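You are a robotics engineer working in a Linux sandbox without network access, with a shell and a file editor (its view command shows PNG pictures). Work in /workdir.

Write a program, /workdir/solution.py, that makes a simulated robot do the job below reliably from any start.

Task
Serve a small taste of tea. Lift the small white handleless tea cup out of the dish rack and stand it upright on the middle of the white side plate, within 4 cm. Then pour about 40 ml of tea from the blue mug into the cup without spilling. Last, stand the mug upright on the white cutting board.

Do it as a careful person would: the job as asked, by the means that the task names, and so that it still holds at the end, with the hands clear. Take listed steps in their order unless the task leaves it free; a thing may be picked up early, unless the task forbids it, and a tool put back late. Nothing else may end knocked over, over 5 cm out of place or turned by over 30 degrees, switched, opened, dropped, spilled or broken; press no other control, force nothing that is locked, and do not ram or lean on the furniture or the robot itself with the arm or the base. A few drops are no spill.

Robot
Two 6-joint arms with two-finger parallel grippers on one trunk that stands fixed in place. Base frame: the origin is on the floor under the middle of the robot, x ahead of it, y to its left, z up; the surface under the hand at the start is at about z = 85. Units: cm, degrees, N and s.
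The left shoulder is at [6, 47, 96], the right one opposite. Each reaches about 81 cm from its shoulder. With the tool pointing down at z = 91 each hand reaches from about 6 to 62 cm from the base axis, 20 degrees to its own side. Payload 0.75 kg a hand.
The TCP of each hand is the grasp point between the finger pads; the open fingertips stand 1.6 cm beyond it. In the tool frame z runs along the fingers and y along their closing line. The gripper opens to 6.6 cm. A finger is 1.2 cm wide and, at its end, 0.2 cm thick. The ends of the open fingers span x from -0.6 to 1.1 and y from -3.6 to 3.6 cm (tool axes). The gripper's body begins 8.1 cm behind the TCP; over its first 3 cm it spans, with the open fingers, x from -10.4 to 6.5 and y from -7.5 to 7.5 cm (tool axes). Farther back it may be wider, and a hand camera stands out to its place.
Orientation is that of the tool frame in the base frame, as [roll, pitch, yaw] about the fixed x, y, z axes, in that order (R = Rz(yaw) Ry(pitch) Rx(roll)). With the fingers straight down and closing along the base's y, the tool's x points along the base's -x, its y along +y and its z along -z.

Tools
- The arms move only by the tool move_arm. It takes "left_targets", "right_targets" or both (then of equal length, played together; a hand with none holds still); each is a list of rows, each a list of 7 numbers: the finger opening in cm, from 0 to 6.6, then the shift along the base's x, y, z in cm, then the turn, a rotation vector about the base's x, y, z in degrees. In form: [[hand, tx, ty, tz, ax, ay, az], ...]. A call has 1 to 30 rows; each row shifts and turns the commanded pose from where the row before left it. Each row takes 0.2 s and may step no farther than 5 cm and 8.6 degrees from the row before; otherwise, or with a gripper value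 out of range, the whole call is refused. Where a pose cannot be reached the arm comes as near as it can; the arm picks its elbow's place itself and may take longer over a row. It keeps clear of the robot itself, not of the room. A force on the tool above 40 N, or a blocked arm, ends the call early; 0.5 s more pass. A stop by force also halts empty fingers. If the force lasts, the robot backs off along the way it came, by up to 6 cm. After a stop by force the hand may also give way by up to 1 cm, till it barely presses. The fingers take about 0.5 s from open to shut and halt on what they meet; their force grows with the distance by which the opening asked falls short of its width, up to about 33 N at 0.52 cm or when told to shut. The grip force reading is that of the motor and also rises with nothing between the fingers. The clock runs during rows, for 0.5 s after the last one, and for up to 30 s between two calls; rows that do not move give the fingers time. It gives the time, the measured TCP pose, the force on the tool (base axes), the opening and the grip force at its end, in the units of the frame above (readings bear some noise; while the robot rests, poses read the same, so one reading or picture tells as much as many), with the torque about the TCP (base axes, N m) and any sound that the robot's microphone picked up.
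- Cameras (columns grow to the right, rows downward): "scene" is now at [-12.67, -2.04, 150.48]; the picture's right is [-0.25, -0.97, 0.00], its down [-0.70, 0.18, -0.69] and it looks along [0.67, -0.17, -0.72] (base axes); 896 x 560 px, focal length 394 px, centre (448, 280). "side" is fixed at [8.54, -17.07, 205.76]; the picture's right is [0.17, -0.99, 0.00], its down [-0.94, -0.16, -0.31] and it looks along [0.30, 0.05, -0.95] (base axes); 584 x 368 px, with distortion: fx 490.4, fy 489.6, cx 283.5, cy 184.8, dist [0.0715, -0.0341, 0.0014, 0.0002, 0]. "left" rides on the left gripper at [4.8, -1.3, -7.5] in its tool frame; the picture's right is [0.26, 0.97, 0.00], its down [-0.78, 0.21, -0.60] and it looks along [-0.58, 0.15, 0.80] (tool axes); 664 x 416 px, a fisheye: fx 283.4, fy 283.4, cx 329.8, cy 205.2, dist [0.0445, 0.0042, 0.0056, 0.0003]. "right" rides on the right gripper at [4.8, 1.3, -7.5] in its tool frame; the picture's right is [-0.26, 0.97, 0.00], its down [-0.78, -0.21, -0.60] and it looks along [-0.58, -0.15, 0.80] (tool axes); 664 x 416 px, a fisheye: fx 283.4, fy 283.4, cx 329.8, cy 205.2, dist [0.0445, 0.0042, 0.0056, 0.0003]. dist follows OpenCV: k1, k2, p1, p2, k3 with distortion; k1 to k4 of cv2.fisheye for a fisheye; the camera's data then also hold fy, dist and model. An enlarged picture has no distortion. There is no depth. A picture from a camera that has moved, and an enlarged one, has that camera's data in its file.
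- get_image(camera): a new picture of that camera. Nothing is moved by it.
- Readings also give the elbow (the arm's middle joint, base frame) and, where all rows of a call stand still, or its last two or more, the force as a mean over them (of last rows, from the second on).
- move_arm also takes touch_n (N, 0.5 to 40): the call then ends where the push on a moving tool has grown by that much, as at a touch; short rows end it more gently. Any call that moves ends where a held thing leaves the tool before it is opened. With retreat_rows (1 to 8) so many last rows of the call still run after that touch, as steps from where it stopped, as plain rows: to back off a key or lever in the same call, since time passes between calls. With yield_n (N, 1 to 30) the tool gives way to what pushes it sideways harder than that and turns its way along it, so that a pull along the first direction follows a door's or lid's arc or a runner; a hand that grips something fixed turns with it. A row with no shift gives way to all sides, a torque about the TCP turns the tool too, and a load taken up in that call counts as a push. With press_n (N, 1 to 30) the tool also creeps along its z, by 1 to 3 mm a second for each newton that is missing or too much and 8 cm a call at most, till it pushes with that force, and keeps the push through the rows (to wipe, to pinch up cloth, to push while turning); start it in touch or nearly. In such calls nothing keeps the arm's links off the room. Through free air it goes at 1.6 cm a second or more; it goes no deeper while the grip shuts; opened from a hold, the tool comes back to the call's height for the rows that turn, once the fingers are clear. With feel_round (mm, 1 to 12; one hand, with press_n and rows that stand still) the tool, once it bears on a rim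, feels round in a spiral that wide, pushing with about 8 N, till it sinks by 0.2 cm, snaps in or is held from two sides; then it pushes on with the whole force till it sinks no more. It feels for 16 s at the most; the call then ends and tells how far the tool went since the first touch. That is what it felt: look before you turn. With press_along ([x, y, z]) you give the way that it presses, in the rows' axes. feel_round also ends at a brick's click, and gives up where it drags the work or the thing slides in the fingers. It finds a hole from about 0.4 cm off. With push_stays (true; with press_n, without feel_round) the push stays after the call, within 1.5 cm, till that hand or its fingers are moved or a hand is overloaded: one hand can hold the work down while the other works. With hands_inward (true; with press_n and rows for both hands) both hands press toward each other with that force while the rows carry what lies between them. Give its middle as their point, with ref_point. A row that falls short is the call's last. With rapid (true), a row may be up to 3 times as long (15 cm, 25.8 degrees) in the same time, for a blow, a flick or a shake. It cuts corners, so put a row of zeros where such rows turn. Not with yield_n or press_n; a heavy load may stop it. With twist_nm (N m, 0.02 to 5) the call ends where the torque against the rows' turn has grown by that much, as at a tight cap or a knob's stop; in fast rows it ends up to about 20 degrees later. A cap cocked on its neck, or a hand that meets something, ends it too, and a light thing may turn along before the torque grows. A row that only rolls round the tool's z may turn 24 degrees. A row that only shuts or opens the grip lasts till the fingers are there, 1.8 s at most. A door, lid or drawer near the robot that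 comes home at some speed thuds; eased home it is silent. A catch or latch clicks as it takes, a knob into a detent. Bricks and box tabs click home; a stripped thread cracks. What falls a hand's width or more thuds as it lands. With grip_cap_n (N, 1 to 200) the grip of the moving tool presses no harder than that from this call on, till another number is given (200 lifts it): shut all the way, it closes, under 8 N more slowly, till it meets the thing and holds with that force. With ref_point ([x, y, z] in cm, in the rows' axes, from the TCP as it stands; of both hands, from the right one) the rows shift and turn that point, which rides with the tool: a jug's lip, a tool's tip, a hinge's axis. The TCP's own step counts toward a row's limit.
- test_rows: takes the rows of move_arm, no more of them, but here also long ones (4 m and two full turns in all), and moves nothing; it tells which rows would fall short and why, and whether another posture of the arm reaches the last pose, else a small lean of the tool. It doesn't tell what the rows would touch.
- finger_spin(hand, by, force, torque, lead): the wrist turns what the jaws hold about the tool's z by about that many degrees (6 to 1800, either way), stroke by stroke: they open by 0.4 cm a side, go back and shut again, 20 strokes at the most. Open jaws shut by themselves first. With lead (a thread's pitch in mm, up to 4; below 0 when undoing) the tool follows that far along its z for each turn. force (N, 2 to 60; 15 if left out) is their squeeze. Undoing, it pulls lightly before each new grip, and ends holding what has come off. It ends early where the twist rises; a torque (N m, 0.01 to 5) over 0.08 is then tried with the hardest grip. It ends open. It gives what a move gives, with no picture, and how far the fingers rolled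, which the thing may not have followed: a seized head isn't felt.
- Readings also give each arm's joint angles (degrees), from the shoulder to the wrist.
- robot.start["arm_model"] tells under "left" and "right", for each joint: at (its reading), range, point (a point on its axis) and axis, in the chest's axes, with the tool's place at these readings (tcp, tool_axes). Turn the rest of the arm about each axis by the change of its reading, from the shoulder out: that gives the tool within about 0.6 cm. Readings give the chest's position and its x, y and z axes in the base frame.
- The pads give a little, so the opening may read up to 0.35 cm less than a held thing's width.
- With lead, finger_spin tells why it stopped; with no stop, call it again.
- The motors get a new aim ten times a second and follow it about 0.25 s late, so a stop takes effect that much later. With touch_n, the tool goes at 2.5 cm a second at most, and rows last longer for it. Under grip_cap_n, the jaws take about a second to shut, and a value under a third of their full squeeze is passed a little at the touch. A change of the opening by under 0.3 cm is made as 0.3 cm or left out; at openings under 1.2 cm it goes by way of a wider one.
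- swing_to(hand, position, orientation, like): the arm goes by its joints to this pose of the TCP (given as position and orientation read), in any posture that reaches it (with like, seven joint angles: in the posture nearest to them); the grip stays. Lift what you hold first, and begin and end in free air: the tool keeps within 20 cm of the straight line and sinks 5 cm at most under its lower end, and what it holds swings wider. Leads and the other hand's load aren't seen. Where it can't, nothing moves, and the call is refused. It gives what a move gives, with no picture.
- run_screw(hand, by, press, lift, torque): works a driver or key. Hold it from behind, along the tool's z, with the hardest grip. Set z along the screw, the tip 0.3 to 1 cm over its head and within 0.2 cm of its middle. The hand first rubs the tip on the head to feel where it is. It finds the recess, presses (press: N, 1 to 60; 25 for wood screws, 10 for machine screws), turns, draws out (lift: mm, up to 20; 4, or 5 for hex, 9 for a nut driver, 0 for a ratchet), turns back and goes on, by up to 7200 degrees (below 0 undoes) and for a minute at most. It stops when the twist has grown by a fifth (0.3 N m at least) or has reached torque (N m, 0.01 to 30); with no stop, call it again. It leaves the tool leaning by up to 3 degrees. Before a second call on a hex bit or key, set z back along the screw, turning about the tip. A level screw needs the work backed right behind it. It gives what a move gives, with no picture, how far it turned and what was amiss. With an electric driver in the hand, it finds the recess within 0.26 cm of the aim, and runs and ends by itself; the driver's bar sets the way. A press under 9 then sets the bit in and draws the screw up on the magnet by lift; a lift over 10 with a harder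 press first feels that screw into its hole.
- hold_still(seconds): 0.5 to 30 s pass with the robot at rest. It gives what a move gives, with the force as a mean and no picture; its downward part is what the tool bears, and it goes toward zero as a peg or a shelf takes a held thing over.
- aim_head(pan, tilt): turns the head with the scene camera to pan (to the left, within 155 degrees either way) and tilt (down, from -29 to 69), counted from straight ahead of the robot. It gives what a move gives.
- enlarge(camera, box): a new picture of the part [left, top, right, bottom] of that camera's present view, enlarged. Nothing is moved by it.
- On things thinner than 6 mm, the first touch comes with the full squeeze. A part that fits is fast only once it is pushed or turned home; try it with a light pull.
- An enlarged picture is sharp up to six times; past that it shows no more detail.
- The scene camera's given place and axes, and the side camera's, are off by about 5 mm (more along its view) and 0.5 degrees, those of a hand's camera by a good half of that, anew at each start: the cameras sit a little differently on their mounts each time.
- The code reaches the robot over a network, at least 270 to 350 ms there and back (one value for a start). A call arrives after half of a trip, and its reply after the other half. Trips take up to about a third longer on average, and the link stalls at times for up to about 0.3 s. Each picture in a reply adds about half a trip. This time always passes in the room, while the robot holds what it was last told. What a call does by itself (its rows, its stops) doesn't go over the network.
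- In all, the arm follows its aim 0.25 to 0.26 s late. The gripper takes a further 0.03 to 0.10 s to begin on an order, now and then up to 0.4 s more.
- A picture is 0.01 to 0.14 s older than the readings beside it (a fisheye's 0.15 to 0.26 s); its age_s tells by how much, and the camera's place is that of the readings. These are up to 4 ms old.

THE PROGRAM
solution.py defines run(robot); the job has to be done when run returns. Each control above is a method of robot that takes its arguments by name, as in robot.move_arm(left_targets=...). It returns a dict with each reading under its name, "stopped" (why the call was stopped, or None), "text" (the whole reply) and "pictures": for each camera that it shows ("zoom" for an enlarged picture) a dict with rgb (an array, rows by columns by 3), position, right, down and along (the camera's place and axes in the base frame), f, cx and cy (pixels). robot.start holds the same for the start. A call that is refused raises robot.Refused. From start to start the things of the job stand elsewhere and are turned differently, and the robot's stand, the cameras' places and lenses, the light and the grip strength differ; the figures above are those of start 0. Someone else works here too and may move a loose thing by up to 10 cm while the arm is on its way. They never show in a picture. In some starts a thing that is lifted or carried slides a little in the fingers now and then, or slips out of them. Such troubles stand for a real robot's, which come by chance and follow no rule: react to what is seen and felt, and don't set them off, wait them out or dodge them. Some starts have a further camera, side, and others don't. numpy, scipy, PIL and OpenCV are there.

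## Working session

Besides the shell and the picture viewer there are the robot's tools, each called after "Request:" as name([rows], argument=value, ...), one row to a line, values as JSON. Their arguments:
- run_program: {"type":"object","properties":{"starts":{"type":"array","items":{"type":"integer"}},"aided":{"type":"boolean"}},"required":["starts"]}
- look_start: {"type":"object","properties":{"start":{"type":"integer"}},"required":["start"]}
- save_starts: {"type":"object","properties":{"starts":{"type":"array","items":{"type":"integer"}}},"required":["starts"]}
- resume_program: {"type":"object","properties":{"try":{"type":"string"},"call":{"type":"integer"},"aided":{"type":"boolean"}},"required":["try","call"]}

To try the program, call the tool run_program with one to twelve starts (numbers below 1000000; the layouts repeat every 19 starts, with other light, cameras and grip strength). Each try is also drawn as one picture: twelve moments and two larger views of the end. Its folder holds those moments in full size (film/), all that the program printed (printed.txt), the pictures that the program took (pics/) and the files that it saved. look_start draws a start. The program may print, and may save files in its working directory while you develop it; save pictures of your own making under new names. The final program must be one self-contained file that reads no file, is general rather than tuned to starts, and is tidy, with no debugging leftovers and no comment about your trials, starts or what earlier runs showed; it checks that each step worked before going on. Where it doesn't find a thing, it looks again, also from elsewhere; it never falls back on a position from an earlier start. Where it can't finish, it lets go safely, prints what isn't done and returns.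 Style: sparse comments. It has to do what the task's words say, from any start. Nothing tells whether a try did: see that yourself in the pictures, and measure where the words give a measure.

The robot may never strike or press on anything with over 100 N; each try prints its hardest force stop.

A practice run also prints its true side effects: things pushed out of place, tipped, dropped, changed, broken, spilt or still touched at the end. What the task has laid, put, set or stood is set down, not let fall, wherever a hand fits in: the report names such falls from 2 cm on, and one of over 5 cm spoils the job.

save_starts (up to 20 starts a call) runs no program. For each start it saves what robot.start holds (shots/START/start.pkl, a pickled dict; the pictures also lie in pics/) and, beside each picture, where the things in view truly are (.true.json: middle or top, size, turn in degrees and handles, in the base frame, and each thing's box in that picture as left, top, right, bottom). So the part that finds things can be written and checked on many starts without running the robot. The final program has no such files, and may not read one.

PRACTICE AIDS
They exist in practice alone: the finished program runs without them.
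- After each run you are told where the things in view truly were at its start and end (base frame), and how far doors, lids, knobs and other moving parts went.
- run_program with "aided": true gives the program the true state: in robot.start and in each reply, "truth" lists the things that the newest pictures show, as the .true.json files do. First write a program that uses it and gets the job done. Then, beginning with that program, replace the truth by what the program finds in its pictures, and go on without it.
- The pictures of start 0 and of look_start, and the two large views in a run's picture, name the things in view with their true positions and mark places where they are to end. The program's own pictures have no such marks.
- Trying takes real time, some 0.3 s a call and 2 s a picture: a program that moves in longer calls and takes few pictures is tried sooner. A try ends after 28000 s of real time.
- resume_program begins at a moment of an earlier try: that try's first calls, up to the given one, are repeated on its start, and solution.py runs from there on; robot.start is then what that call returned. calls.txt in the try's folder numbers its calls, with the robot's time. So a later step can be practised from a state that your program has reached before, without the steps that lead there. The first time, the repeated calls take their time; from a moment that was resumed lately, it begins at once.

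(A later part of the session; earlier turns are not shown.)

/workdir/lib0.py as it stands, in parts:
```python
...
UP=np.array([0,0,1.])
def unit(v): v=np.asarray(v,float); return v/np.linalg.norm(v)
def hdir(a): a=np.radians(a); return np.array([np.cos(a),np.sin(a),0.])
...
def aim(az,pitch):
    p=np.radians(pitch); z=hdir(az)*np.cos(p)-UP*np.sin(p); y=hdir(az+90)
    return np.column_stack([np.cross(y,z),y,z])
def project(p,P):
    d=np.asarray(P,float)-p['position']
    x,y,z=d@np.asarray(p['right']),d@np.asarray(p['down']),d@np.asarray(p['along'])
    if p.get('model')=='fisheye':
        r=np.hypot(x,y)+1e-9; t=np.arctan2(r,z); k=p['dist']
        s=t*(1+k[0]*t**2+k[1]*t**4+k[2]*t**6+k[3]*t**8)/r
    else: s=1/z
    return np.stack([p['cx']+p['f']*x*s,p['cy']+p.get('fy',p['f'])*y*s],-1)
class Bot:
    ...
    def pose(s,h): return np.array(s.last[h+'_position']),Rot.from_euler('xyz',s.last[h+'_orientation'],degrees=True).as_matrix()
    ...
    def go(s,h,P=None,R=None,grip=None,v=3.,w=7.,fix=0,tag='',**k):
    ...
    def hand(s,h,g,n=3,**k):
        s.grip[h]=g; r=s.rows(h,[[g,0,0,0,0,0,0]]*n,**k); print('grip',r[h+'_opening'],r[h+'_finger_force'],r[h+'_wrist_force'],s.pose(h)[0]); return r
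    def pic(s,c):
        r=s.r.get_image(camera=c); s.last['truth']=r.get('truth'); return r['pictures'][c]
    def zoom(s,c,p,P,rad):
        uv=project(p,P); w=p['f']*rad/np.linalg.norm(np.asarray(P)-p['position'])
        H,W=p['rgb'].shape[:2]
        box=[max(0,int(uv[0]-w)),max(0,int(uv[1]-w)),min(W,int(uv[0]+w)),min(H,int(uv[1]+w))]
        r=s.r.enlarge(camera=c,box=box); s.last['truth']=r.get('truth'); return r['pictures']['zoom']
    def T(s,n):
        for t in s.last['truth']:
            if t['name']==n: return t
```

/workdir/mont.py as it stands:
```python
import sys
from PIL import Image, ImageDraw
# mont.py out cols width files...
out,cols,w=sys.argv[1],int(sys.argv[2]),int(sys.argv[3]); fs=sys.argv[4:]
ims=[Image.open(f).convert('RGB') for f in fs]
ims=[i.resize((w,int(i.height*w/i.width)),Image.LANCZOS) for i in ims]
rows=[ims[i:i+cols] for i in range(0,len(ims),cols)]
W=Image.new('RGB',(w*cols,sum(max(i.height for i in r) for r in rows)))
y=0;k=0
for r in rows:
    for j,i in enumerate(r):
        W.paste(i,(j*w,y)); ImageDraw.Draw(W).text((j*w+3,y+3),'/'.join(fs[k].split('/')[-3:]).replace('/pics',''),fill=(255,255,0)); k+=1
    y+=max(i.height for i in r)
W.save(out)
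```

View /workdir/pics/a.png

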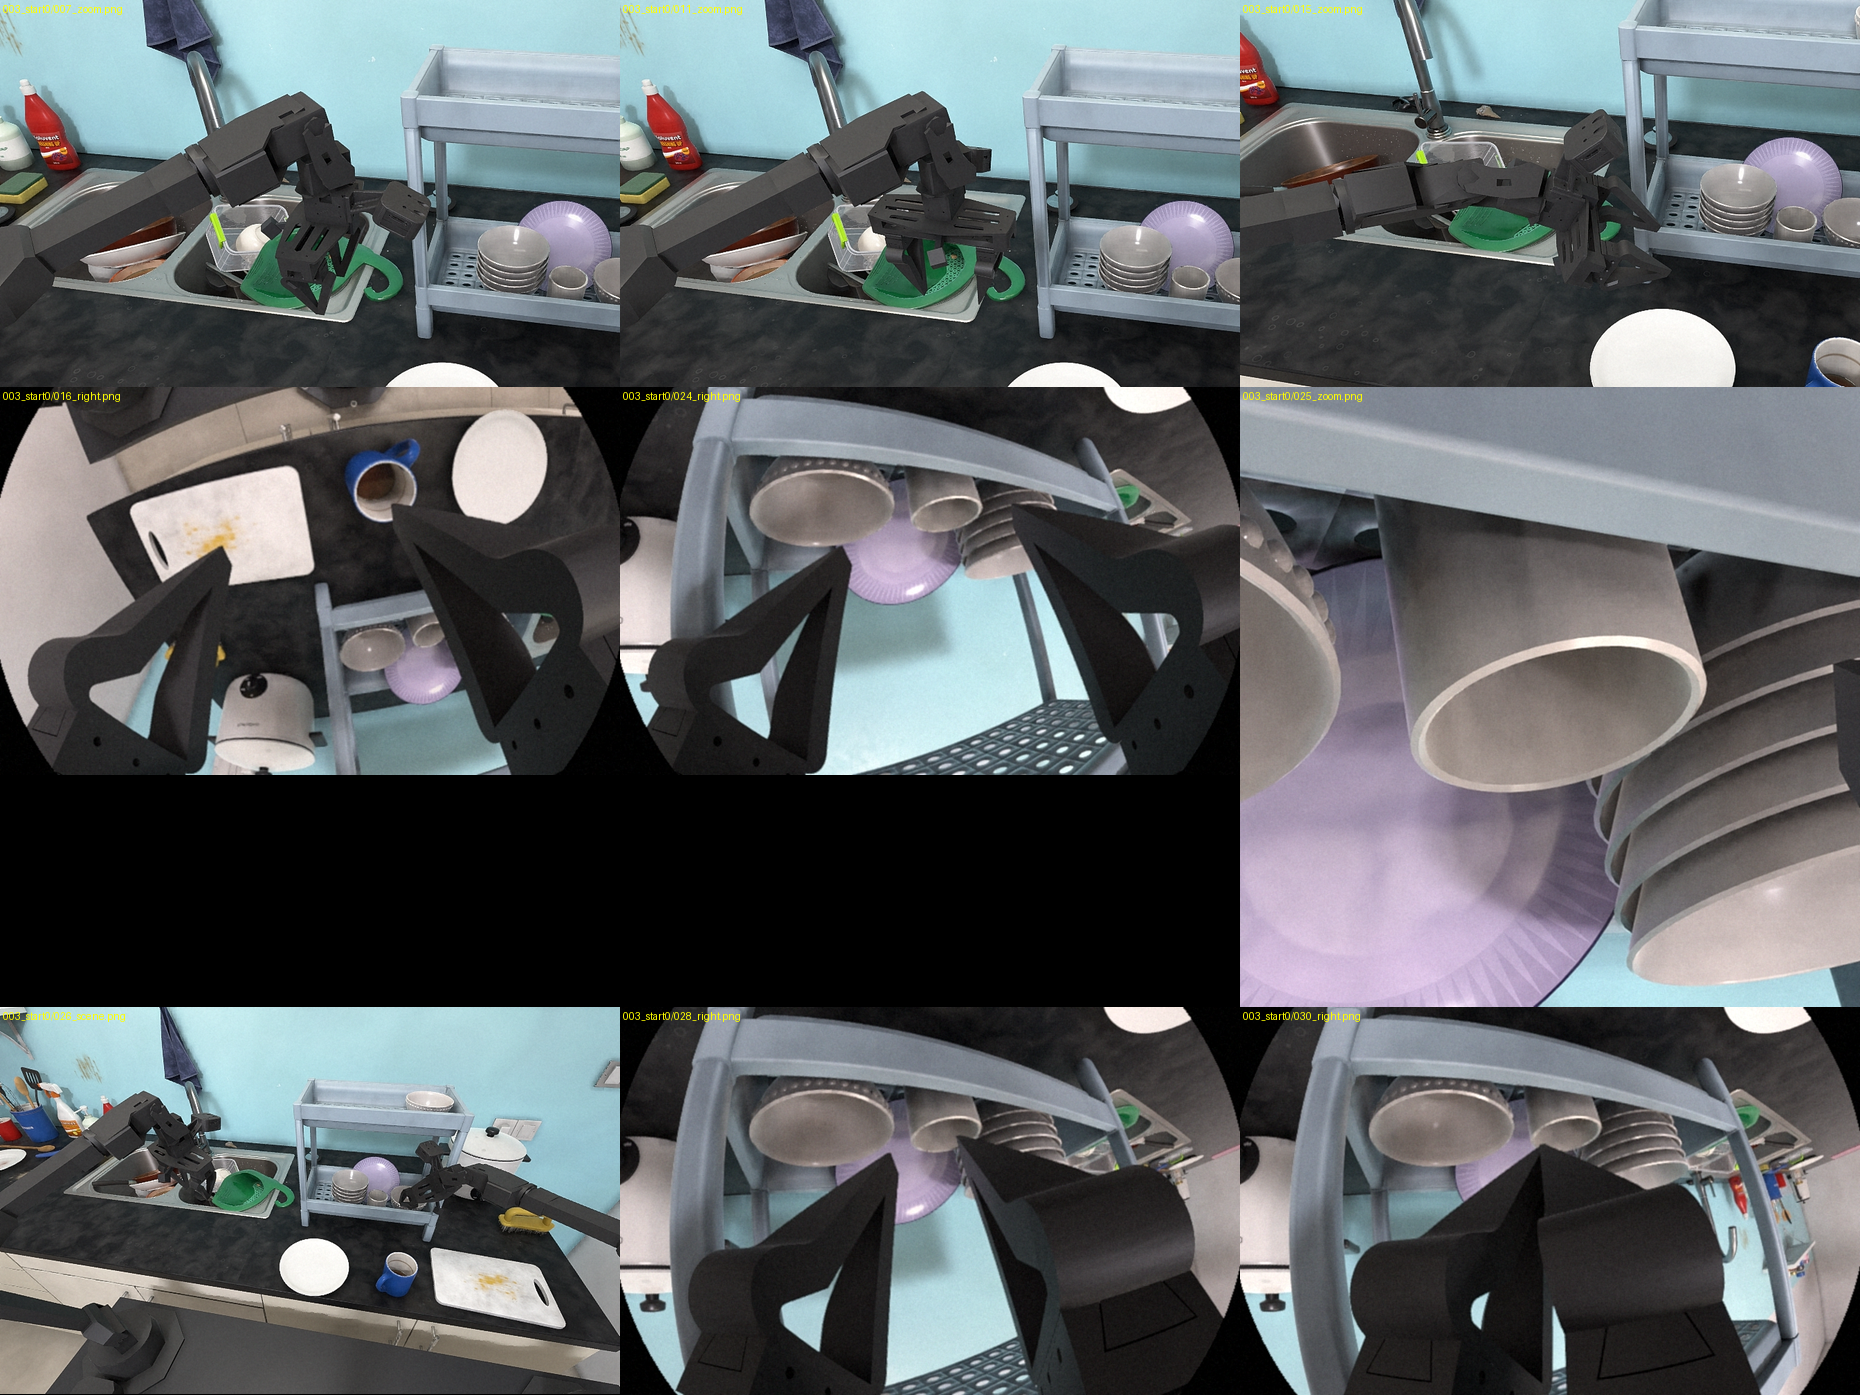

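```bash
cd /workdir; cat > dev.py <<'E'
import json, numpy as np, cv2
from PIL import Image
def load(f):
    p=json.load(open(f[:-4]+'.json'))
    for k in('position','right','down','along','dist'):
        if k in p: p[k]=np.array(p[k])
    p['rgb']=np.array(Image.open(f).convert('RGB')); return p
def draw(im,uv,col=(255,0,0),r=1):
    for u in np.asarray(uv).reshape(-1,2):
        if np.all(np.abs(u)<1e4): cv2.circle(im,(int(round(u[0]*16)),int(round(u[1]*16))),int(r*16),col,-1,cv2.LINE_AA,4)
E
cat > t.py <<'E'
from lib0 import *; from dev import *
a=np.radians(np.arange(0,360,5)); U=np.c_[np.cos(a),np.sin(a),0*a]
out=[]
for f,cs in (('runs/003_start0/pics/025_zoom.png',[([58,-7.8,96.7],3.1)]),('runs/002_start0/pics/002_zoom.png',[([58,-7.8,96.7],3.1)]),('runs/002_start0/pics/001_zoom.png',[([32.2,-12.5,94.5],3.9),([32.2,-12.5,85],3.9)]),('runs/002_start0/pics/005_zoom.png',[([32.2,-12.5,94.5],3.9),([32.2,-12.5,85],3.9)])):
    p=load(f); im=p['rgb'].copy()
    for c,r in cs: draw(im,project(p,c+r*U))
    Image.fromarray(im).save(f'pics/o{len(out)}.png'); out.append(f'pics/o{len(out)}.png')
E
python3 t.py; python3 mont.py pics/a.png 4 450 pics/o[0-3].png
```

```text
(no output)
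```

View /workdir/pics/a.png

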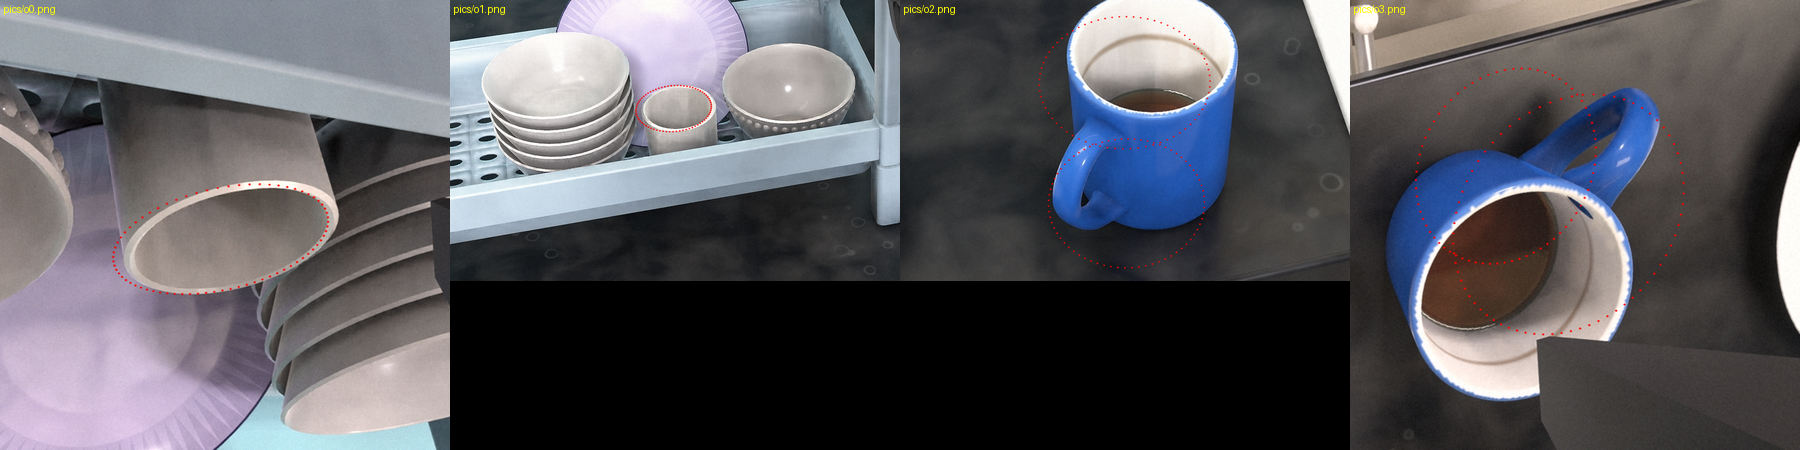

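```bash
cd /workdir; cat > t.py <<'E'
from lib0 import *; from dev import *
def ray(p,u,v): return np.array(p['along'])+(u-p['cx'])/p['f']*p['right']+(v-p['cy'])/p['f']*p['down']
def hitx(p,u,v,x): d=ray(p,u,v); return p['position']+d*(x-p['position'][0])/d[0]
p=load('runs/003_start0/pics/007_zoom.png'); print(p['rgb'].shape)
im=p['rgb'].copy()
for z in range(85,130,5):
    draw(im,project(p,[[52.3,y,z] for y in np.arange(-20,20,.5)]),r=.7)
P=np.array([32.05,21.8,112.03]);R=aim(-90,90)
for x in (-10.4,-5,0,6.5):
    draw(im,project(p,[P+R@[x,0,z] for z in np.arange(-20,2,1)]),(255,255,0),r=1.2)
Image.fromarray(im[100:520,330:]).resize((1132,840)).save('pics/b.png')
E
python3 t.py
cat > e2.py <<'E'
def run(robot):
    b=Bot(robot)
    robot.aim_head(pan=0,tilt=45)
    p=b.pic('scene')
    c=np.array([58,-7.8,96.7]); az=38; R=aim(az,48); z=R[:,2]
    G=c+hdir(az-90)*2.55+hdir(az)*.4-UP*.6
    b.go('right',G-hdir(az)*9+UP*8,R,grip=2.6)
    b.go('right',G-z*4,R,fix=1,v=2)
    q=b.pic('right')
    b.go('right',G,R,v=.7,fix=1)
    q=b.pic('right'); b.zoom('scene',p,c,9); print(b.T('small tea cup'))
    b.hand('right',0)
    q=b.pic('right'); b.zoom('scene',p,c,9); print(b.T('small tea cup'))
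    b.go('right',G+UP*6-hdir(az)*1,R,v=.8)
    q=b.pic('right'); b.zoom('scene',p,c+UP*6,9); print(b.T('small tea cup'))
    b.go('right',G+UP*7-hdir(az)*12,R,v=2)
    c2=np.array([35,9.1,92.6]); az=60; R=aim(az,45)
    G=c2+hdir(az-90)*2.55+hdir(az)*.4-UP*.6
    b.go('right',G+UP*11,R,v=2)
    b.go('right',G+UP*2,R,v=2,fix=1)
    b.zoom('scene',p,c2,9); print(b.T('small tea cup'))
    for i in range(6):
        b.go('right',b.pose('right')[0]-UP*.5,None,v=.3); b.pic('side'); print(b.T('small tea cup'))
    b.hand('right',2.6)
    b.go('right',b.pose('right')[0]-R[:,2]*6+UP*3,None,v=1)
    b.zoom('scene',p,c2,9); print(b.T('small tea cup'))
E
cat lib0.py e2.py > solution.py
```

```text
(560, 896, 3)
```

View /workdir/pics/b.png

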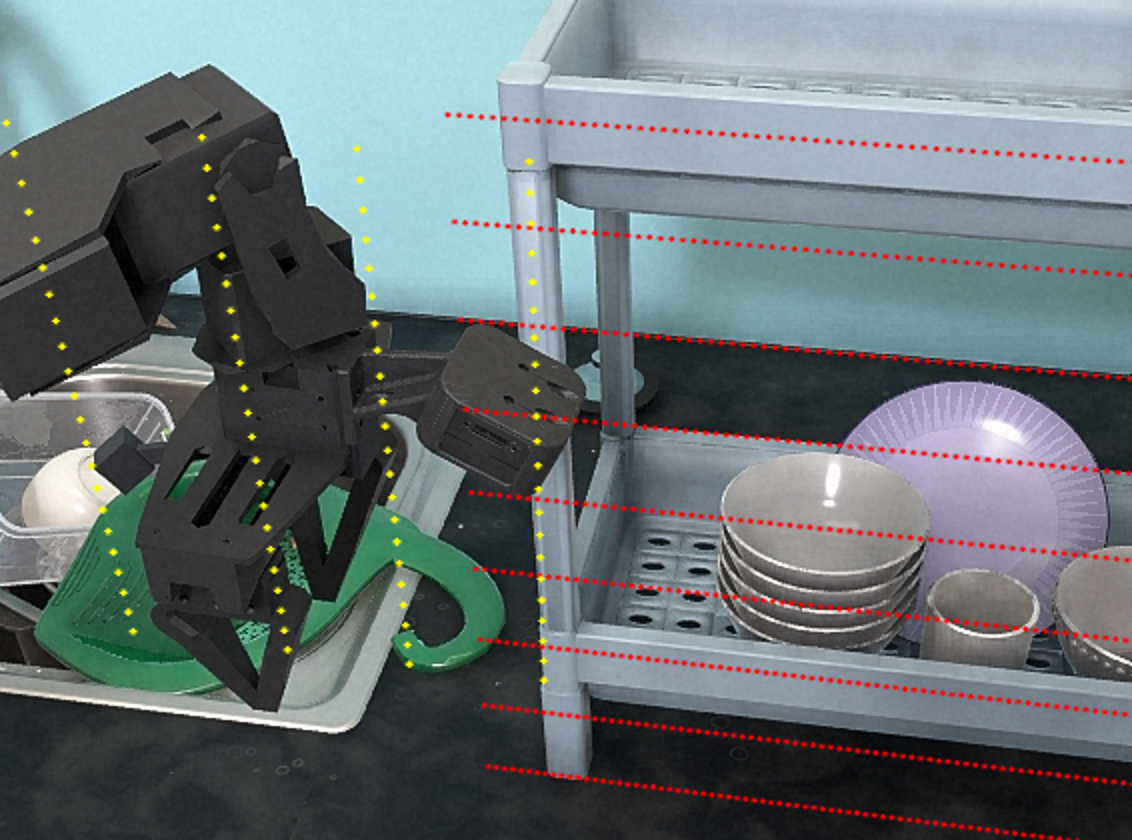

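Request:
run_program(starts=[0], aided=true)

```text
start 0: the program ran to its end; ended at 49 s after 36 calls; force stops 0; side effects: dish rack was pushed out of place; picture: runs/004_start0/film.png
truly, at the start (base frame, cm): small tea cup middle [58.0, -7.8, 93.2], turned -90.0 degrees; side plate top [35.0, 9.1, 85.6], turned 176.0 degrees; mug middle [32.2, -12.5, 89.7], turned 132.0 degrees; board top [38.1, -39.7, 86.1], turned -94.0 degrees; beaded rice bowl middle [62.1, -16.3, 123.6], turned -60.0 degrees; plastic board middle [38.1, -39.7, 85.5], turned -94.0 degrees; dish rack middle [63.0, -4.3, 106.0], turned -90.0 degrees; beaded rice bowl middle [60.3, -17.8, 92.8], turned -90.0 degrees
truly, at the end (base frame, cm): small tea cup middle [37.6, 12.5, 89.1], turned -59.0 degrees; side plate top [35.0, 9.1, 85.6], turned 176.0 degrees; mug middle [30.7, -11.4, 89.8], turned 141.0 degrees; board top [34.2, -39.5, 86.1], turned -81.0 degrees; side plate middle [35.0, 9.1, 86.0], turned 176.0 degrees; cream soup bowl middle [50.9, 7.8, 96.4], turned -110.0 degrees; cream soup bowl middle [50.9, 7.8, 97.8], turned -110.0 degrees; cream soup bowl middle [50.9, 7.8, 95.1], turned -110.0 degrees; cream soup bowl middle [50.9, 7.8, 93.7], turned -110.0 degrees; cream soup bowl middle [50.9, 7.9, 92.4], turned -110.0 degrees; beaded rice bowl middle [44.2, -11.2, 92.8], turned -98.0 degrees; dish rack middle [52.1, 1.2, 106.0], turned -107.0 degrees; patterned side plate middle [55.1, -3.5, 93.4], turned -127.0 degrees; beaded rice bowl middle [47.6, -9.0, 123.6], turned -79.0 degrees; plastic board middle [34.2, -39.5, 85.5], turned -81.0 degrees
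truly, parts that move: rice cooker heat dial turns from 210 (shut) to 0 (open) degrees: 210 at the start, 210 to 210 on the way, 210 at the end
4.62] err [0.05 0.15 0.62] [ 0.52 -0.3  -0.1 ] F [1.3, 3.0, 5.8] q [60.5, 32.1, 0.0, 76.7, -0.9, 25.6, 1.2] open 0.37 33.0
 t=30.6 right at [37.34  8.19 93.94] err [-0.07  0.02 -0.06] [ 0.19  0.13 -0.09] F [1.2, 4.5, 5.1] q [60.5, 32.3, 0.0, 77.3, -0.7, 25.3, 1.2] open 0.37 32.9
{'name': 'small tea cup', 'centre': [36.4, 10.5, 90.7], 'size': [6.2, 6.2, 7.0], 'yaw': -53.0, 'tilt': 27, 'foot_top_z': [85.8, 95.6]}
 t=32.6 right at [37.27  8.09 93.39] err [-0.07 -0.1  -0.05] [-0.09  0.05 -0.  ] F [-0.1, -0.7, 4.1] q [60.5, 32.5, 0.0, 78.2, -0.7, 24.4, 1.2] open 0.37 32.9
{'name': 'small tea cup', 'centre': [36.3, 10.4, 90.0], 'size': [6.2, 6.2, 7.0], 'yaw': -53.0, 'tilt': 27, 'foot_top_z': [85.1, 94.9]}
 t=34.6 right at [37.27  8.12 93.19] err [0.   0.03 0.3 ] [ 0.26 -0.15  0.  ] F [2.2, 2.8, 6.5] q [60.5, 32.7, 0.0, 78.4, -0.7, 23.7, 1.2] open 0.37 32.9
{'name': 'small tea cup', 'centre': [36.3, 10.4, 90.0], 'size': [6.2, 6.2, 7.0], 'yaw': -53.0, 'tilt': 27, 'foot_top_z': [85.0, 94.9]}
 t=36.6 right at [37.33  8.21 93.15] err [0.06 0.09 0.46] [ 0.43 -0.25 -0.  ] F [0.6, 0.6, 8.1] q [60.5, 32.7, 0.0, 78.7, -0.7, 22.9, 1.2] open 0.37 33.0
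{'name': 'small tea cup', 'centre': [36.4, 10.5, 90.0], 'size': [6.2, 6.2, 7.0], 'yaw': -53.0, 'tilt': 28, 'foot_top_z': [85.0, 94.9]}
 t=38.7 right at [37.43  8.31 93.09] err [0.1  0.1  0.44] [ 0.5  -0.13 -0.06] F [0.5, 1.6, 9.3] q [60.5, 32.9, 0.0, 78.7, -0.6, 22.1, 1.2] open 0.37 33.0
{'name': 'small tea cup', 'centre': [36.5, 10.7, 90.0], 'size': [6.2, 6.2, 7.0], 'yaw': -53.0, 'tilt': 28, 'foot_top_z': [85.0, 95.0]}
 t=40.7 right at [37.52  8.37 93.  ] err [0.09 0.06 0.41] [ 0.55 -0.25 -0.13] F [1.2, 3.1, 12.2] q [60.4, 32.9, 0.0, 79.1, -0.6, 21.1, 1.3] open 0.38 33.2
{'name': 'small tea cup', 'centre': [36.5, 10.8, 90.0], 'size': [6.2, 6.2, 7.0], 'yaw': -53.0, 'tilt': 28, 'foot_top_z': [84.9, 95.0]}
 t=42.8 right at [37.62  8.43 92.97] err [0.1  0.06 0.47] [ 0.48  0.03 -0.21] F [-2.9, -5.3, 10.4] q [60.3, 33.1, 0.0, 79.2, -0.2, 20.5, 1.2] open 0.39 33.4
{'name': 'small tea cup', 'centre': [36.6, 10.9, 90.0], 'size': [6.2, 6.2, 7.0], 'yaw': -53.0, 'tilt': 28, 'foot_top_z': [84.9, 95.0]}
grip 2.58 0.0 [3.5, 4.9, 1.8] [37.63  8.45 92.99]
 t=48.3 right at [35.25  4.64 96.37] err [-0.26 -0.14 -3.86] [-0.5   0.15  0.05] F [8.1, 15.3, -3.4] q [60.6, 22.6, 0.0, 89.7, -1.4, 20.9, 2.8] open 2.58 0.0
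{'name': 'small tea cup', 'centre': [37.6, 12.5, 89.1], 'size': [6.2, 6.2, 7.0], 'yaw': -59.0, 'tilt': 0, 'foot_top_z': [85.6, 92.6]}
```

```bash
cd /workdir; head -16 runs/004_start0/printed.txt | cut -c1-230; python3 mont.py pics/a.png 3 560 $(ls runs/004_start0/pics/*.png | grep -v -E "000_|side" | tail -n +2)
```

```text
 t=5.1 right at [ 52.25 -14.99 104.58] err [-0.54  0.11  0.48] [0.77 0.22 0.47] F [-5.0, 0.0, 7.8] q [33.3, 14.3, 0.0, 83.9, 6.2, 39.9, -8.1] open 2.6 0.0
 t=7.2 right at [ 57.88 -11.66  97.89] err [ 0.1  -0.45 -1.18] [-0.68  0.74  0.13] F [-16.7, -11.8, -2.2] q [33.3, 30.3, 0.0, 71.1, 5.1, 37.8, -7.9] open 2.6 0.1
 t=8.4 right at [ 58.   -11.2   98.92] err [ 0.22  0.01 -0.15] [-0.36  0.1   0.1 ] F [-4.1, -3.5, 0.6] q [33.7, 30.4, 0.0, 69.3, 4.4, 38.9, -7.0] open 2.6 0.0
 t=11.3 right at [59.81 -9.63 96.78] err [-0.08 -0.07  0.68] [ 0.42 -0.18 -0.4 ] F [-16.4, -10.3, 0.1] q [34.0, 36.2, 0.0, 63.8, 4.1, 37.8, -5.8] open 2.6 0.0
 t=12.6 right at [60.   -9.43 96.62] err [0.11 0.13 0.52] [ 0.79 -0.66 -0.3 ] F [-16.9, -11.3, 2.5] q [34.0, 36.6, 0.0, 63.6, 4.4, 37.0, -6.1] open 2.59 0.1
{'name': 'small tea cup', 'centre': [59.7, -8.0, 93.2], 'size': [6.2, 6.2, 7.0], 'yaw': -86.0, 'tilt': 0, 'foot_top_z': [89.7, 96.7]}
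grip 0.56 33.2 [-1.1, 0.0, 6.7] [60.04 -9.33 96.56]
{'name': 'small tea cup', 'centre': [58.7, -7.6, 93.4], 'size': [6.2, 6.2, 7.0], 'yaw': -67.0, 'tilt': 4, 'foot_top_z': [89.6, 97.2]}
 t=19.7 right at [ 59.42 -10.56  98.47] err [ 0.32 -0.38 -3.63] [-2.02  2.48 -0.36] F [1.6, -1.3, -10.7] q [33.5, 35.7, 0.0, 59.8, 3.5, 45.9, -5.8] open 0.5 32.9
{'name': 'small tea cup', 'centre': [58.1, -8.9, 95.2], 'size': [6.2, 6.2, 7.0], 'yaw': -69.0, 'tilt': 3, 'foot_top_z': [91.5, 98.9]}
 t=23.2 right at [ 50.29 -16.06 103.74] err [-0.14  0.89  0.64] [-0.49  0.25  1.5 ] F [22.7, 16.2, -0.9] q [33.6, 10.7, 0.0, 90.2, 6.0, 38.0, -9.3] open 0.38 33.1
 t=27.0 right at [ 37.24   7.36 104.89] err [-0.17 -0.81  1.89] [ 1.9  -1.12 -1.  ] F [-10.2, -19.4, -6.5] q [60.5, 25.2, 0.0, 68.9, -1.7, 38.8, 2.3] open 0.37 32.8
 t=29.3 right at [37.46  8.32 94.62] err [0.05 0.15 0.62] [ 0.52 -0.3  -0.1 ] F [1.3, 3.0, 5.8] q [60.5, 32.1, 0.0, 76.7, -0.9, 25.6, 1.2] open 0.37 33.0
 t=30.6 right at [37.34  8.19 93.94] err [-0.07  0.02 -0.06] [ 0.19  0.13 -0.09] F [1.2, 4.5, 5.1] q [60.5, 32.3, 0.0, 77.3, -0.7, 25.3, 1.2] open 0.37 32.9
{'name': 'small tea cup', 'centre': [36.4, 10.5, 90.7], 'size': [6.2, 6.2, 7.0], 'yaw': -53.0, 'tilt': 27, 'foot_top_z': [85.8, 95.6]}
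 t=32.6 right at [37.27  8.09 93.39] err [-0.07 -0.1  -0.05] [-0.09  0.05 -0.  ] F [-0.1, -0.7, 4.1] q [60.5, 32.5, 0.0, 78.2, -0.7, 24.4, 1.2] open 0.37 32.9
```

View /workdir/pics/a.png

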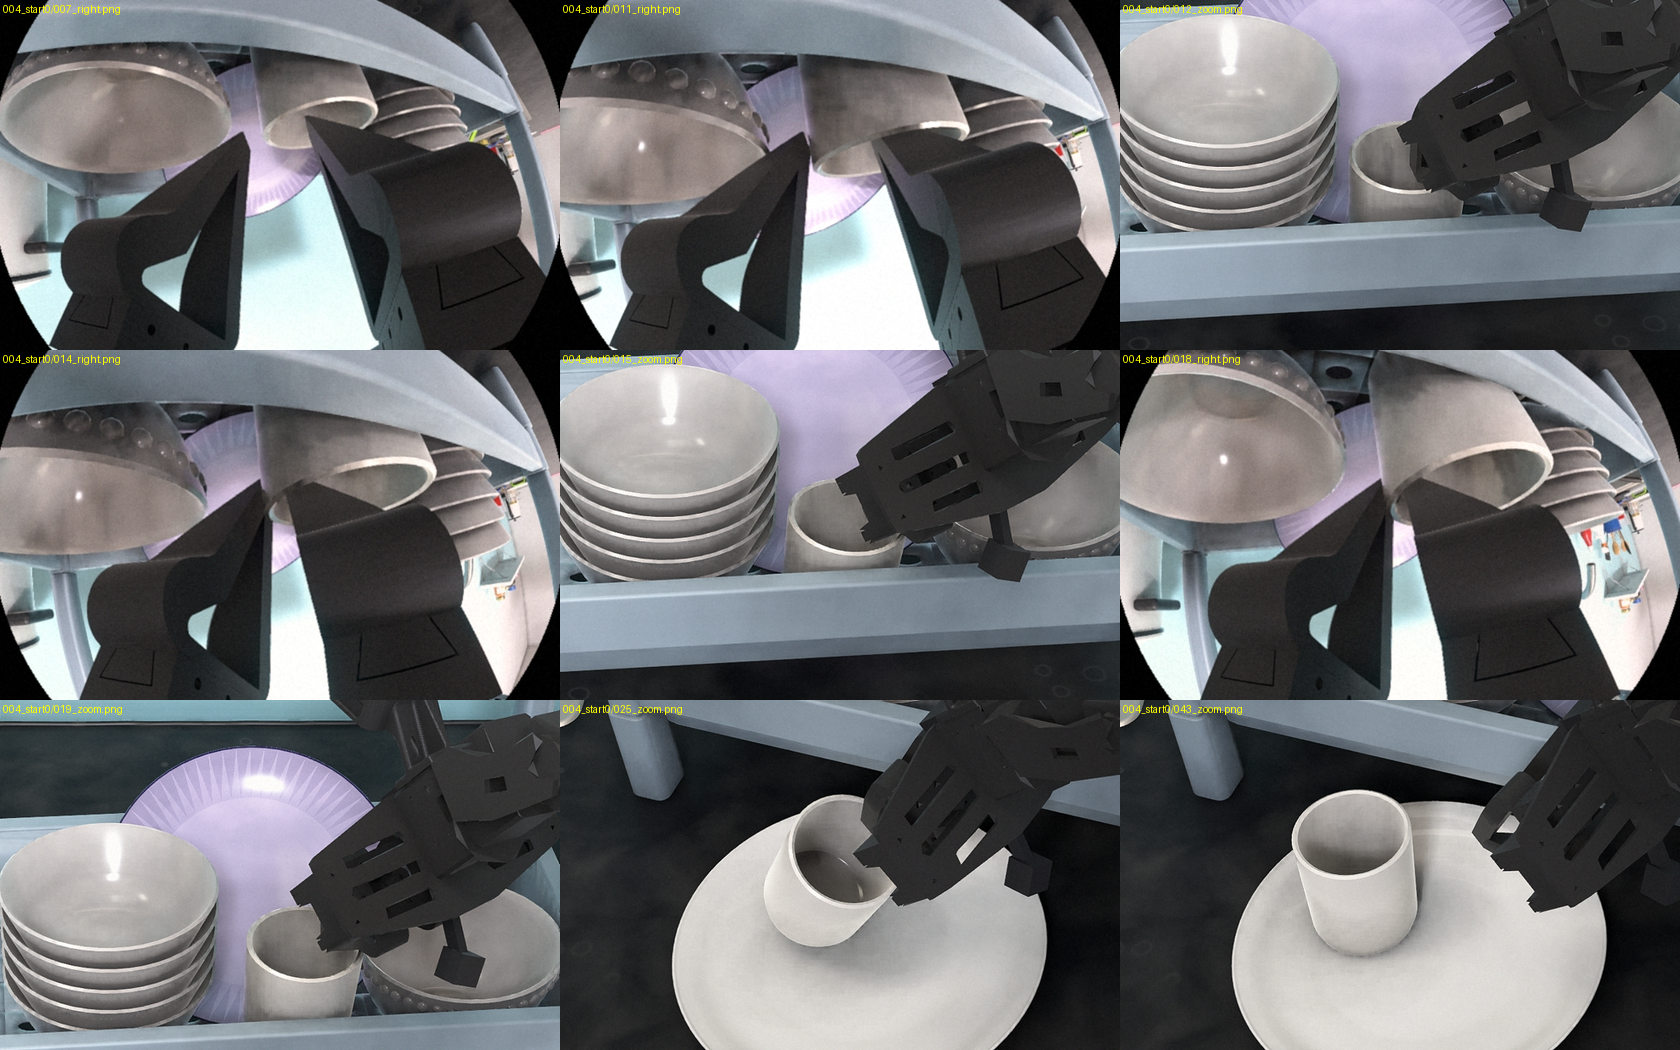

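```bash
cd /workdir; ls runs/004_start0/film; python3 - <<'E'
from PIL import Image
import glob
fs=sorted(glob.glob('runs/004_start0/film/*.png'))
W=Image.new('RGB',(1800,1100))
for i,f in enumerate(fs[1:7]):
    im=Image.open(f); 
    W.paste(im.crop((370,50,670,325)).resize((600,550),Image.LANCZOS),((i%3)*600,(i//3)*550))
W.save('pics/a.png'); print(im.size)
E
```

```text
00_0s.png
01_2s.png
02_7s.png
03_7s.png
04_13s.png
05_20s.png
06_27s.png
07_33s.png
08_39s.png
09_39s.png
10_45s.png
11_49s.png
(640, 400)
```

View /workdir/pics/a.png

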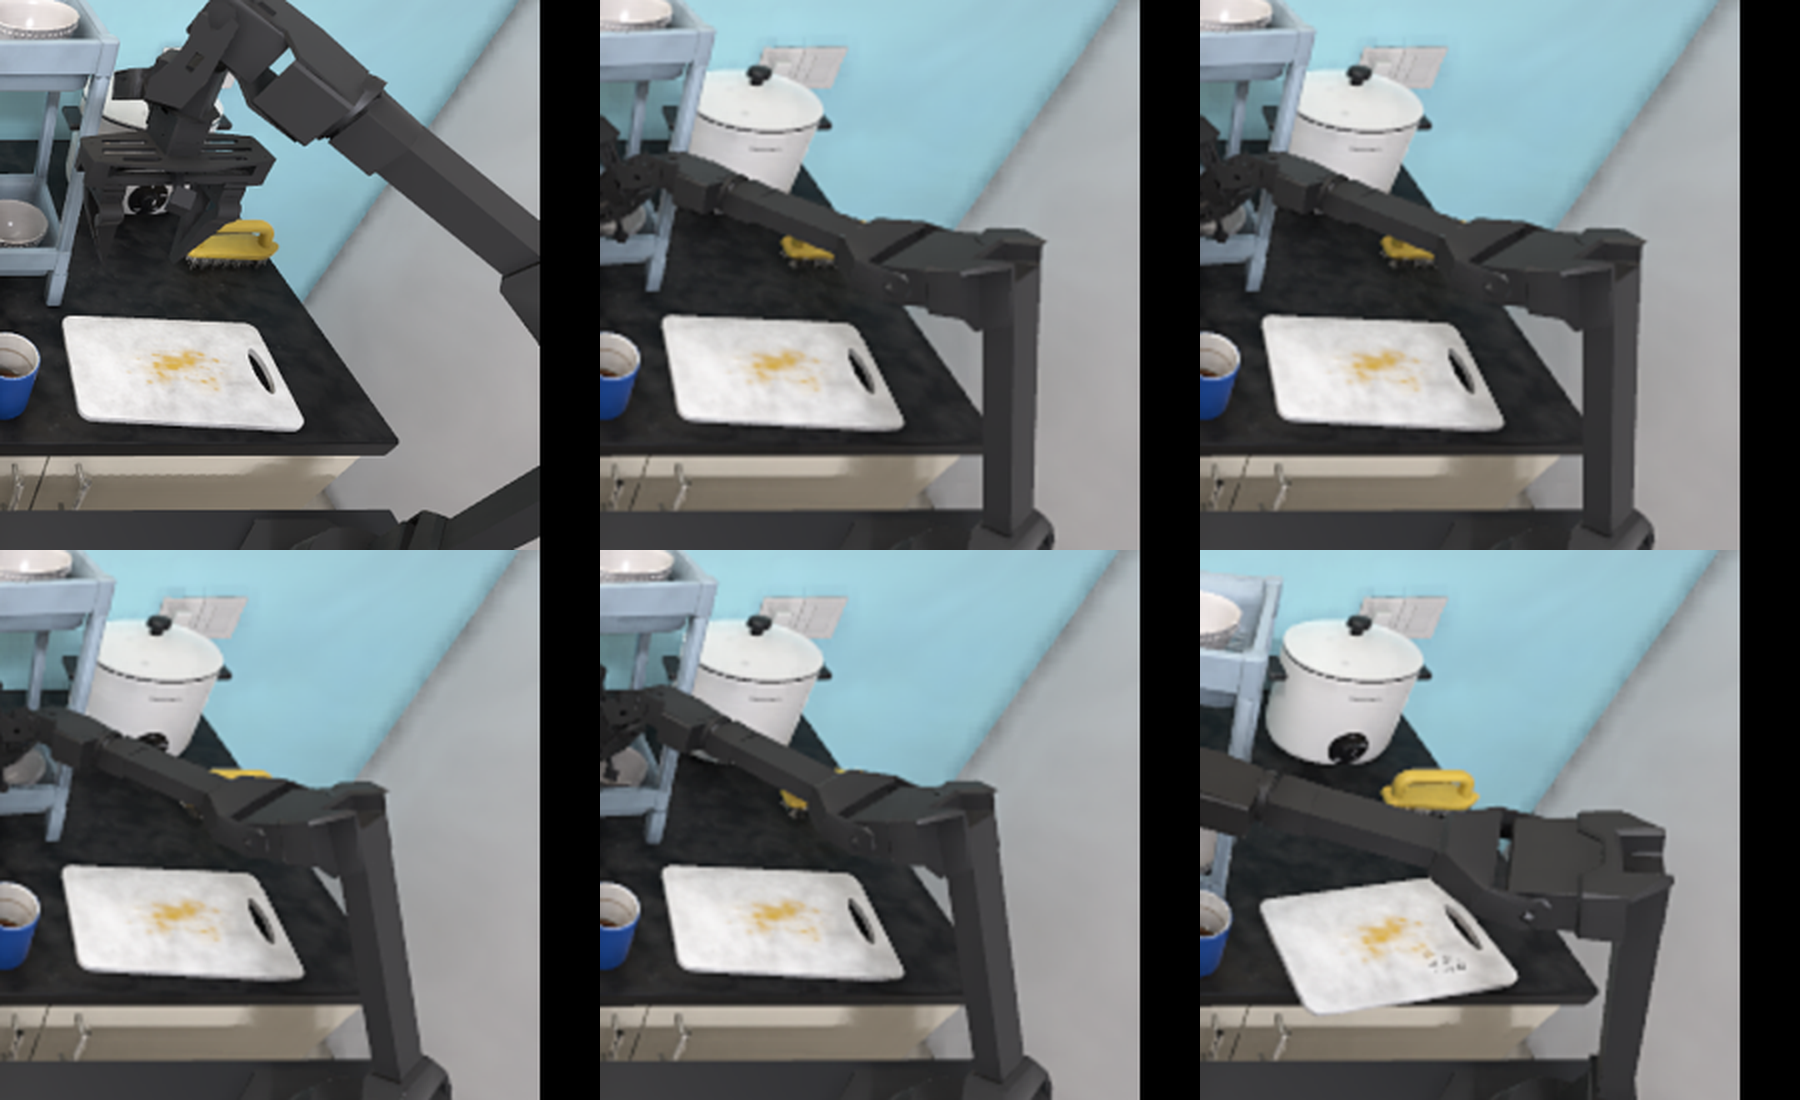

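```bash
cd /workdir; python3 - <<'E'
from PIL import Image
import glob
fs=sorted(glob.glob('runs/004_start0/film/*.png'))
W=Image.new('RGB',(1600,440))
for i,k in enumerate((2,4,5,6)):
    im=Image.open(fs[k]); 
    W.paste(im.crop((250,30,450,250)).resize((400,440),Image.LANCZOS),(i*400,0))
W.save('pics/a.png'); print(im.size)
E
```

```text
(640, 400)
```

View /workdir/pics/a.png

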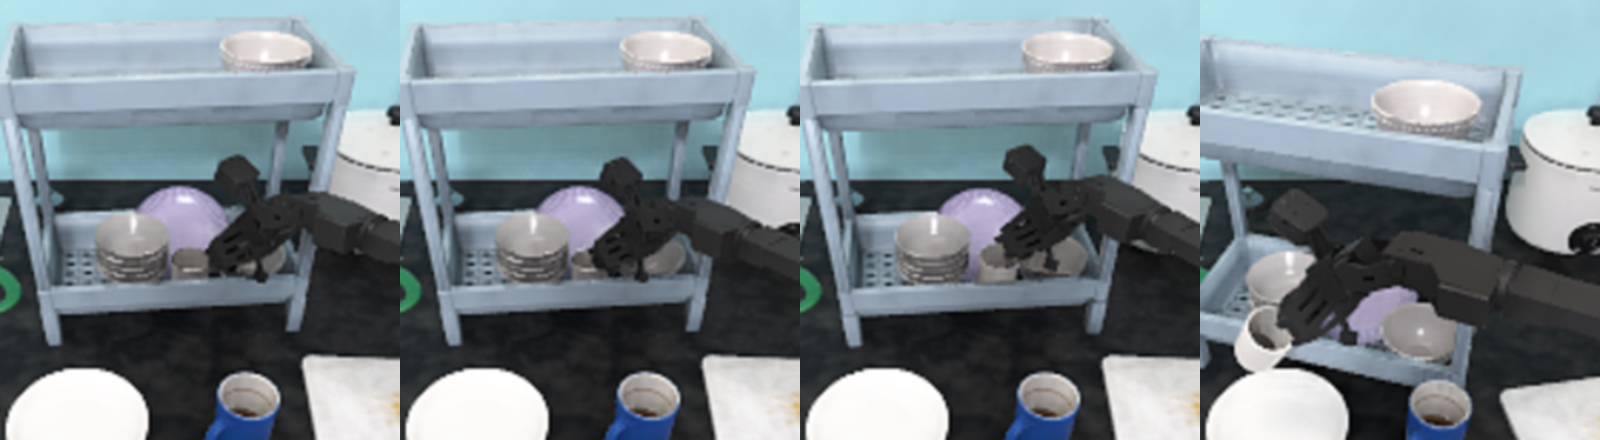

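```bash
cd /workdir; cat > vis0.py <<'E'
from scipy.optimize import least_squares
def basis(n):
    a=unit(np.cross(n,[0.13,0.99,0.05]) if abs(n[1])<.9 else np.cross(n,[0,0,1.])); return a,np.cross(n,a)
def ring(C,n,r,N=72):
    a,b=basis(n); t=np.arange(N)*2*np.pi/N
    return C+r*(np.cos(t)[:,None]*a+np.sin(t)[:,None]*b)
def sample(im,uv):
    sh=uv.shape[:-1]; q=uv.reshape(-1,2).astype(np.float32); n=len(q); pad=(-n)%1024
    q=np.concatenate([q,np.zeros((pad,2),np.float32)]).reshape(-1,1024,2)
    o=cv2.remap(im,q,None,cv2.INTER_LINEAR,borderMode=cv2.BORDER_REPLICATE)
    return o.reshape((-1,)+im.shape[2:])[:n].reshape(sh+im.shape[2:])
def outline(p,C,n,r,N=72):
    uv=project(p,ring(C,n,r,N)); t=np.roll(uv,-1,0)-np.roll(uv,1,0)
    nn=np.c_[t[:,1],-t[:,0]]; nn/=np.linalg.norm(nn,axis=1,keepdims=True)+1e-9
    if np.sum(nn*(uv-uv.mean(0)))<0: nn=-nn
    return uv,nn
def whiteness(p):
    w=p['rgb'].astype(np.float32).min(2)
    return np.log(w+25)
def slopes(im,sig):
    g=cv2.GaussianBlur(im,(0,0),sig)
    return np.dstack([cv2.Sobel(g,cv2.CV_32F,1,0),cv2.Sobel(g,cv2.CV_32F,0,1)])*(sig*2.5/8)
def edge_score(G,uv,nn,cap):
    g=sample(G,uv); a=-(g*nn).sum(-1); c=np.abs(g[...,0]*nn[...,1]-g[...,1]*nn[...,0])
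    return np.clip((a-1.5*c)/cap,0,1)
def fit_rim(p,C,n,edges,span,depth=1.,tilt=4.,cap=.08,im=None):
    """edges: (radius, sign); sign +1: darker outside"""
    im=whiteness(p) if im is None else im
    C0=np.array(C,float); n0=unit(n); v=C0-p['position']; D=np.linalg.norm(v); v/=D
    px=np.linalg.norm(project(p,C0+.1*basis(v)[0])-project(p,C0))*10
    G=slopes(im,max(1.,.09*px)); a,b=basis(v)
    st=.12; g=np.arange(-span,span+1e-6,st); best=[]
    J=np.array([project(p,C0+a*.1)-project(p,C0),project(p,C0+b*.1)-project(p,C0)])*10
    S=np.stack(np.meshgrid(g,g),-1).reshape(-1,2); S=S[np.hypot(*S.T)<=span]
    for dz in np.arange(-int(depth/D/.03),int(depth/D/.03)+1)*.03*D:
        sc=0
        for r,sg in edges:
            uv,nn=outline(p,C0+v*dz,n0,r,48)
            sc=sc+edge_score(G,uv[None]+(S@J)[:,None],sg*nn[None],cap).mean(1)
        i=np.argmax(sc); best.append((sc[i],C0+v*dz+(S[i,0]*a+S[i,1]*b)*(1+dz/D)))
    C=max(best,key=lambda t:t[0])[1]
    e1,e2=basis(n0); x=np.r_[C,0,0]
    def pose(x): return x[:3],unit(n0+np.radians(x[3])*e1+np.radians(x[4])*e2)
    G=slopes(im,max(1.,.035*px))
    for reach in (.3,.2,.12,.08):
        s=np.linspace(-1,1,25)*max(2.,reach*px); obs=[]
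        for r,sg in edges:
            uv,nn=outline(p,*pose(x),r,120)
            g=sample(G,uv[:,None]+s[None,:,None]*nn[:,None]); al=-sg*(g*nn[:,None]).sum(-1)
            cr=np.abs(g[...,0]*nn[:,None,1]-g[...,1]*nn[:,None,0])
            pk=(al[:,1:-1]>=al[:,2:])&(al[:,1:-1]>=al[:,:-2])&(al[:,1:-1]>1.5*cr[:,1:-1])
            q=np.where(pk,np.minimum(al[:,1:-1],2*cap),0)*np.exp(-.7*(s[1:-1]/s[-1])**2)
            k=q.argmax(1)+1; i=np.arange(len(k)); l,m,h=al[i,k-1],al[i,k],al[i,k+1]
            off=s[k]+(s[1]-s[0])*np.clip(.5*(l-h)/np.minimum(l-2*m+h,-1e-9),-.5,.5)
            ins=(uv>2).all(1)&(uv<np.array(im.shape[::-1])-3).all(1)
            w=np.clip(q.max(1)/cap,0,1)*(q.max(1)>.25*cap)*ins
            obs.append((r,uv+off[:,None]*nn,nn,w))
        tol=max(.7,.2*reach*px)
        def res(x):
            c,m=pose(x)
            e=np.concatenate([((project(p,ring(c,m,r,120))-t)*nn).sum(1) for r,t,nn,w in obs])/tol
            w=np.concatenate([o[3] for o in obs])
            return np.r_[np.sqrt(w*np.log1p(e*e))*np.sign(e),2*x[3:]/max(tilt,.01),2*((c-C0)@v)/max(depth,.01)]
        x=least_squares(res,x,method='lm',max_nfev=60).x
    C,n=pose(x)
    e=np.concatenate([((project(p,ring(C,n,r,120))-t)*nn).sum(1) for r,t,nn,w in obs]); w=np.concatenate([o[3] for o in obs])
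    return C,n,float(np.mean((w>0)*(np.abs(e)<max(1.,.04*px))))
CUP_E=[(3.1,1),(2.82,-1)]
MUG_E=[(3.75,1)]
E
cat > t.py <<'E'
exec(open('lib0.py').read()); exec(open('vis0.py').read()); from dev import *
import time
out=[]
cup=np.array([58,-7.8,96.7]); mug=np.array([32.2,-12.5,94.5])-1.9*hdir(132)
for f,c,E,d,tl in (('003_start0/pics/025_zoom',cup,CUP_E,2,5),('002_start0/pics/002_zoom',cup,CUP_E,1,.3),('002_start0/pics/001_zoom',mug,MUG_E,1,.3),('002_start0/pics/005_zoom',mug,MUG_E,2,5),
   ('004_start0/pics/043_zoom',[37.6,12.5,92.6],CUP_E,1,.3),('003_start0/pics/024_right',cup,CUP_E,2,5),('004_start0/pics/007_right',cup+[1,0,0],CUP_E,2,5),('003_start0/pics/016_right',mug,MUG_E,2,5)):
    p=load('runs/'+f+'.png'); im=p['rgb'].copy(); t=time.time()
    C,n,q=fit_rim(p,c,UP,E,2.5,d,tl); print(f,C-c,n*57.3,q,time.time()-t)
    for r,_ in E: draw(im,project(p,ring(C,n,r)),r=.8)
    u=project(p,ring(C,n,5)); x0,y0=np.maximum(u.min(0),0).astype(int); x1,y1=u.max(0).astype(int)
    Image.fromarray(im[y0:y1,x0:x1]).save(f'pics/o{len(out)}.png'); out.append(f'pics/o{len(out)}.png')
E
python3 t.py; python3 mont.py pics/a.png 4 400 pics/o[0-7].png
```

```text
003_start0/pics/025_zoom [-0.12  0.28 -0.03] [-0.83  1.08 57.28] 0.9458333333333333 0.16448712348937988
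002_start0/pics/002_zoom [ 1.05 -0.5  -0.86] [-0.09  0.12 57.3 ] 0.9125 0.07955765724182129
002_start0/pics/001_zoom [-0.78 -0.02  1.19] [-0.07 -0.   57.3 ] 0.6416666666666667 0.0627894401550293
002_start0/pics/005_zoom [ 0.68 -0.47  0.83] [-1.11  0.05 57.29] 0.7833333333333333 0.0672764778137207
004_start0/pics/043_zoom [ 0.96 -0.34 -0.76] [-0.05  0.04 57.3 ] 0.975 0.07503199577331543
003_start0/pics/024_right [-0.23  0.13  0.04] [-1.08  0.77 57.28] 0.6583333333333333 0.09860897064208984
004_start0/pics/007_right [ 0.41  0.41 -0.08] [-1.07  0.55 57.29] 0.49166666666666664 0.12314486503601074
003_start0/pics/016_right [ 0.3  -0.7   1.62] [-0.69 -0.47 57.29] 0.925 0.043120384216308594
```

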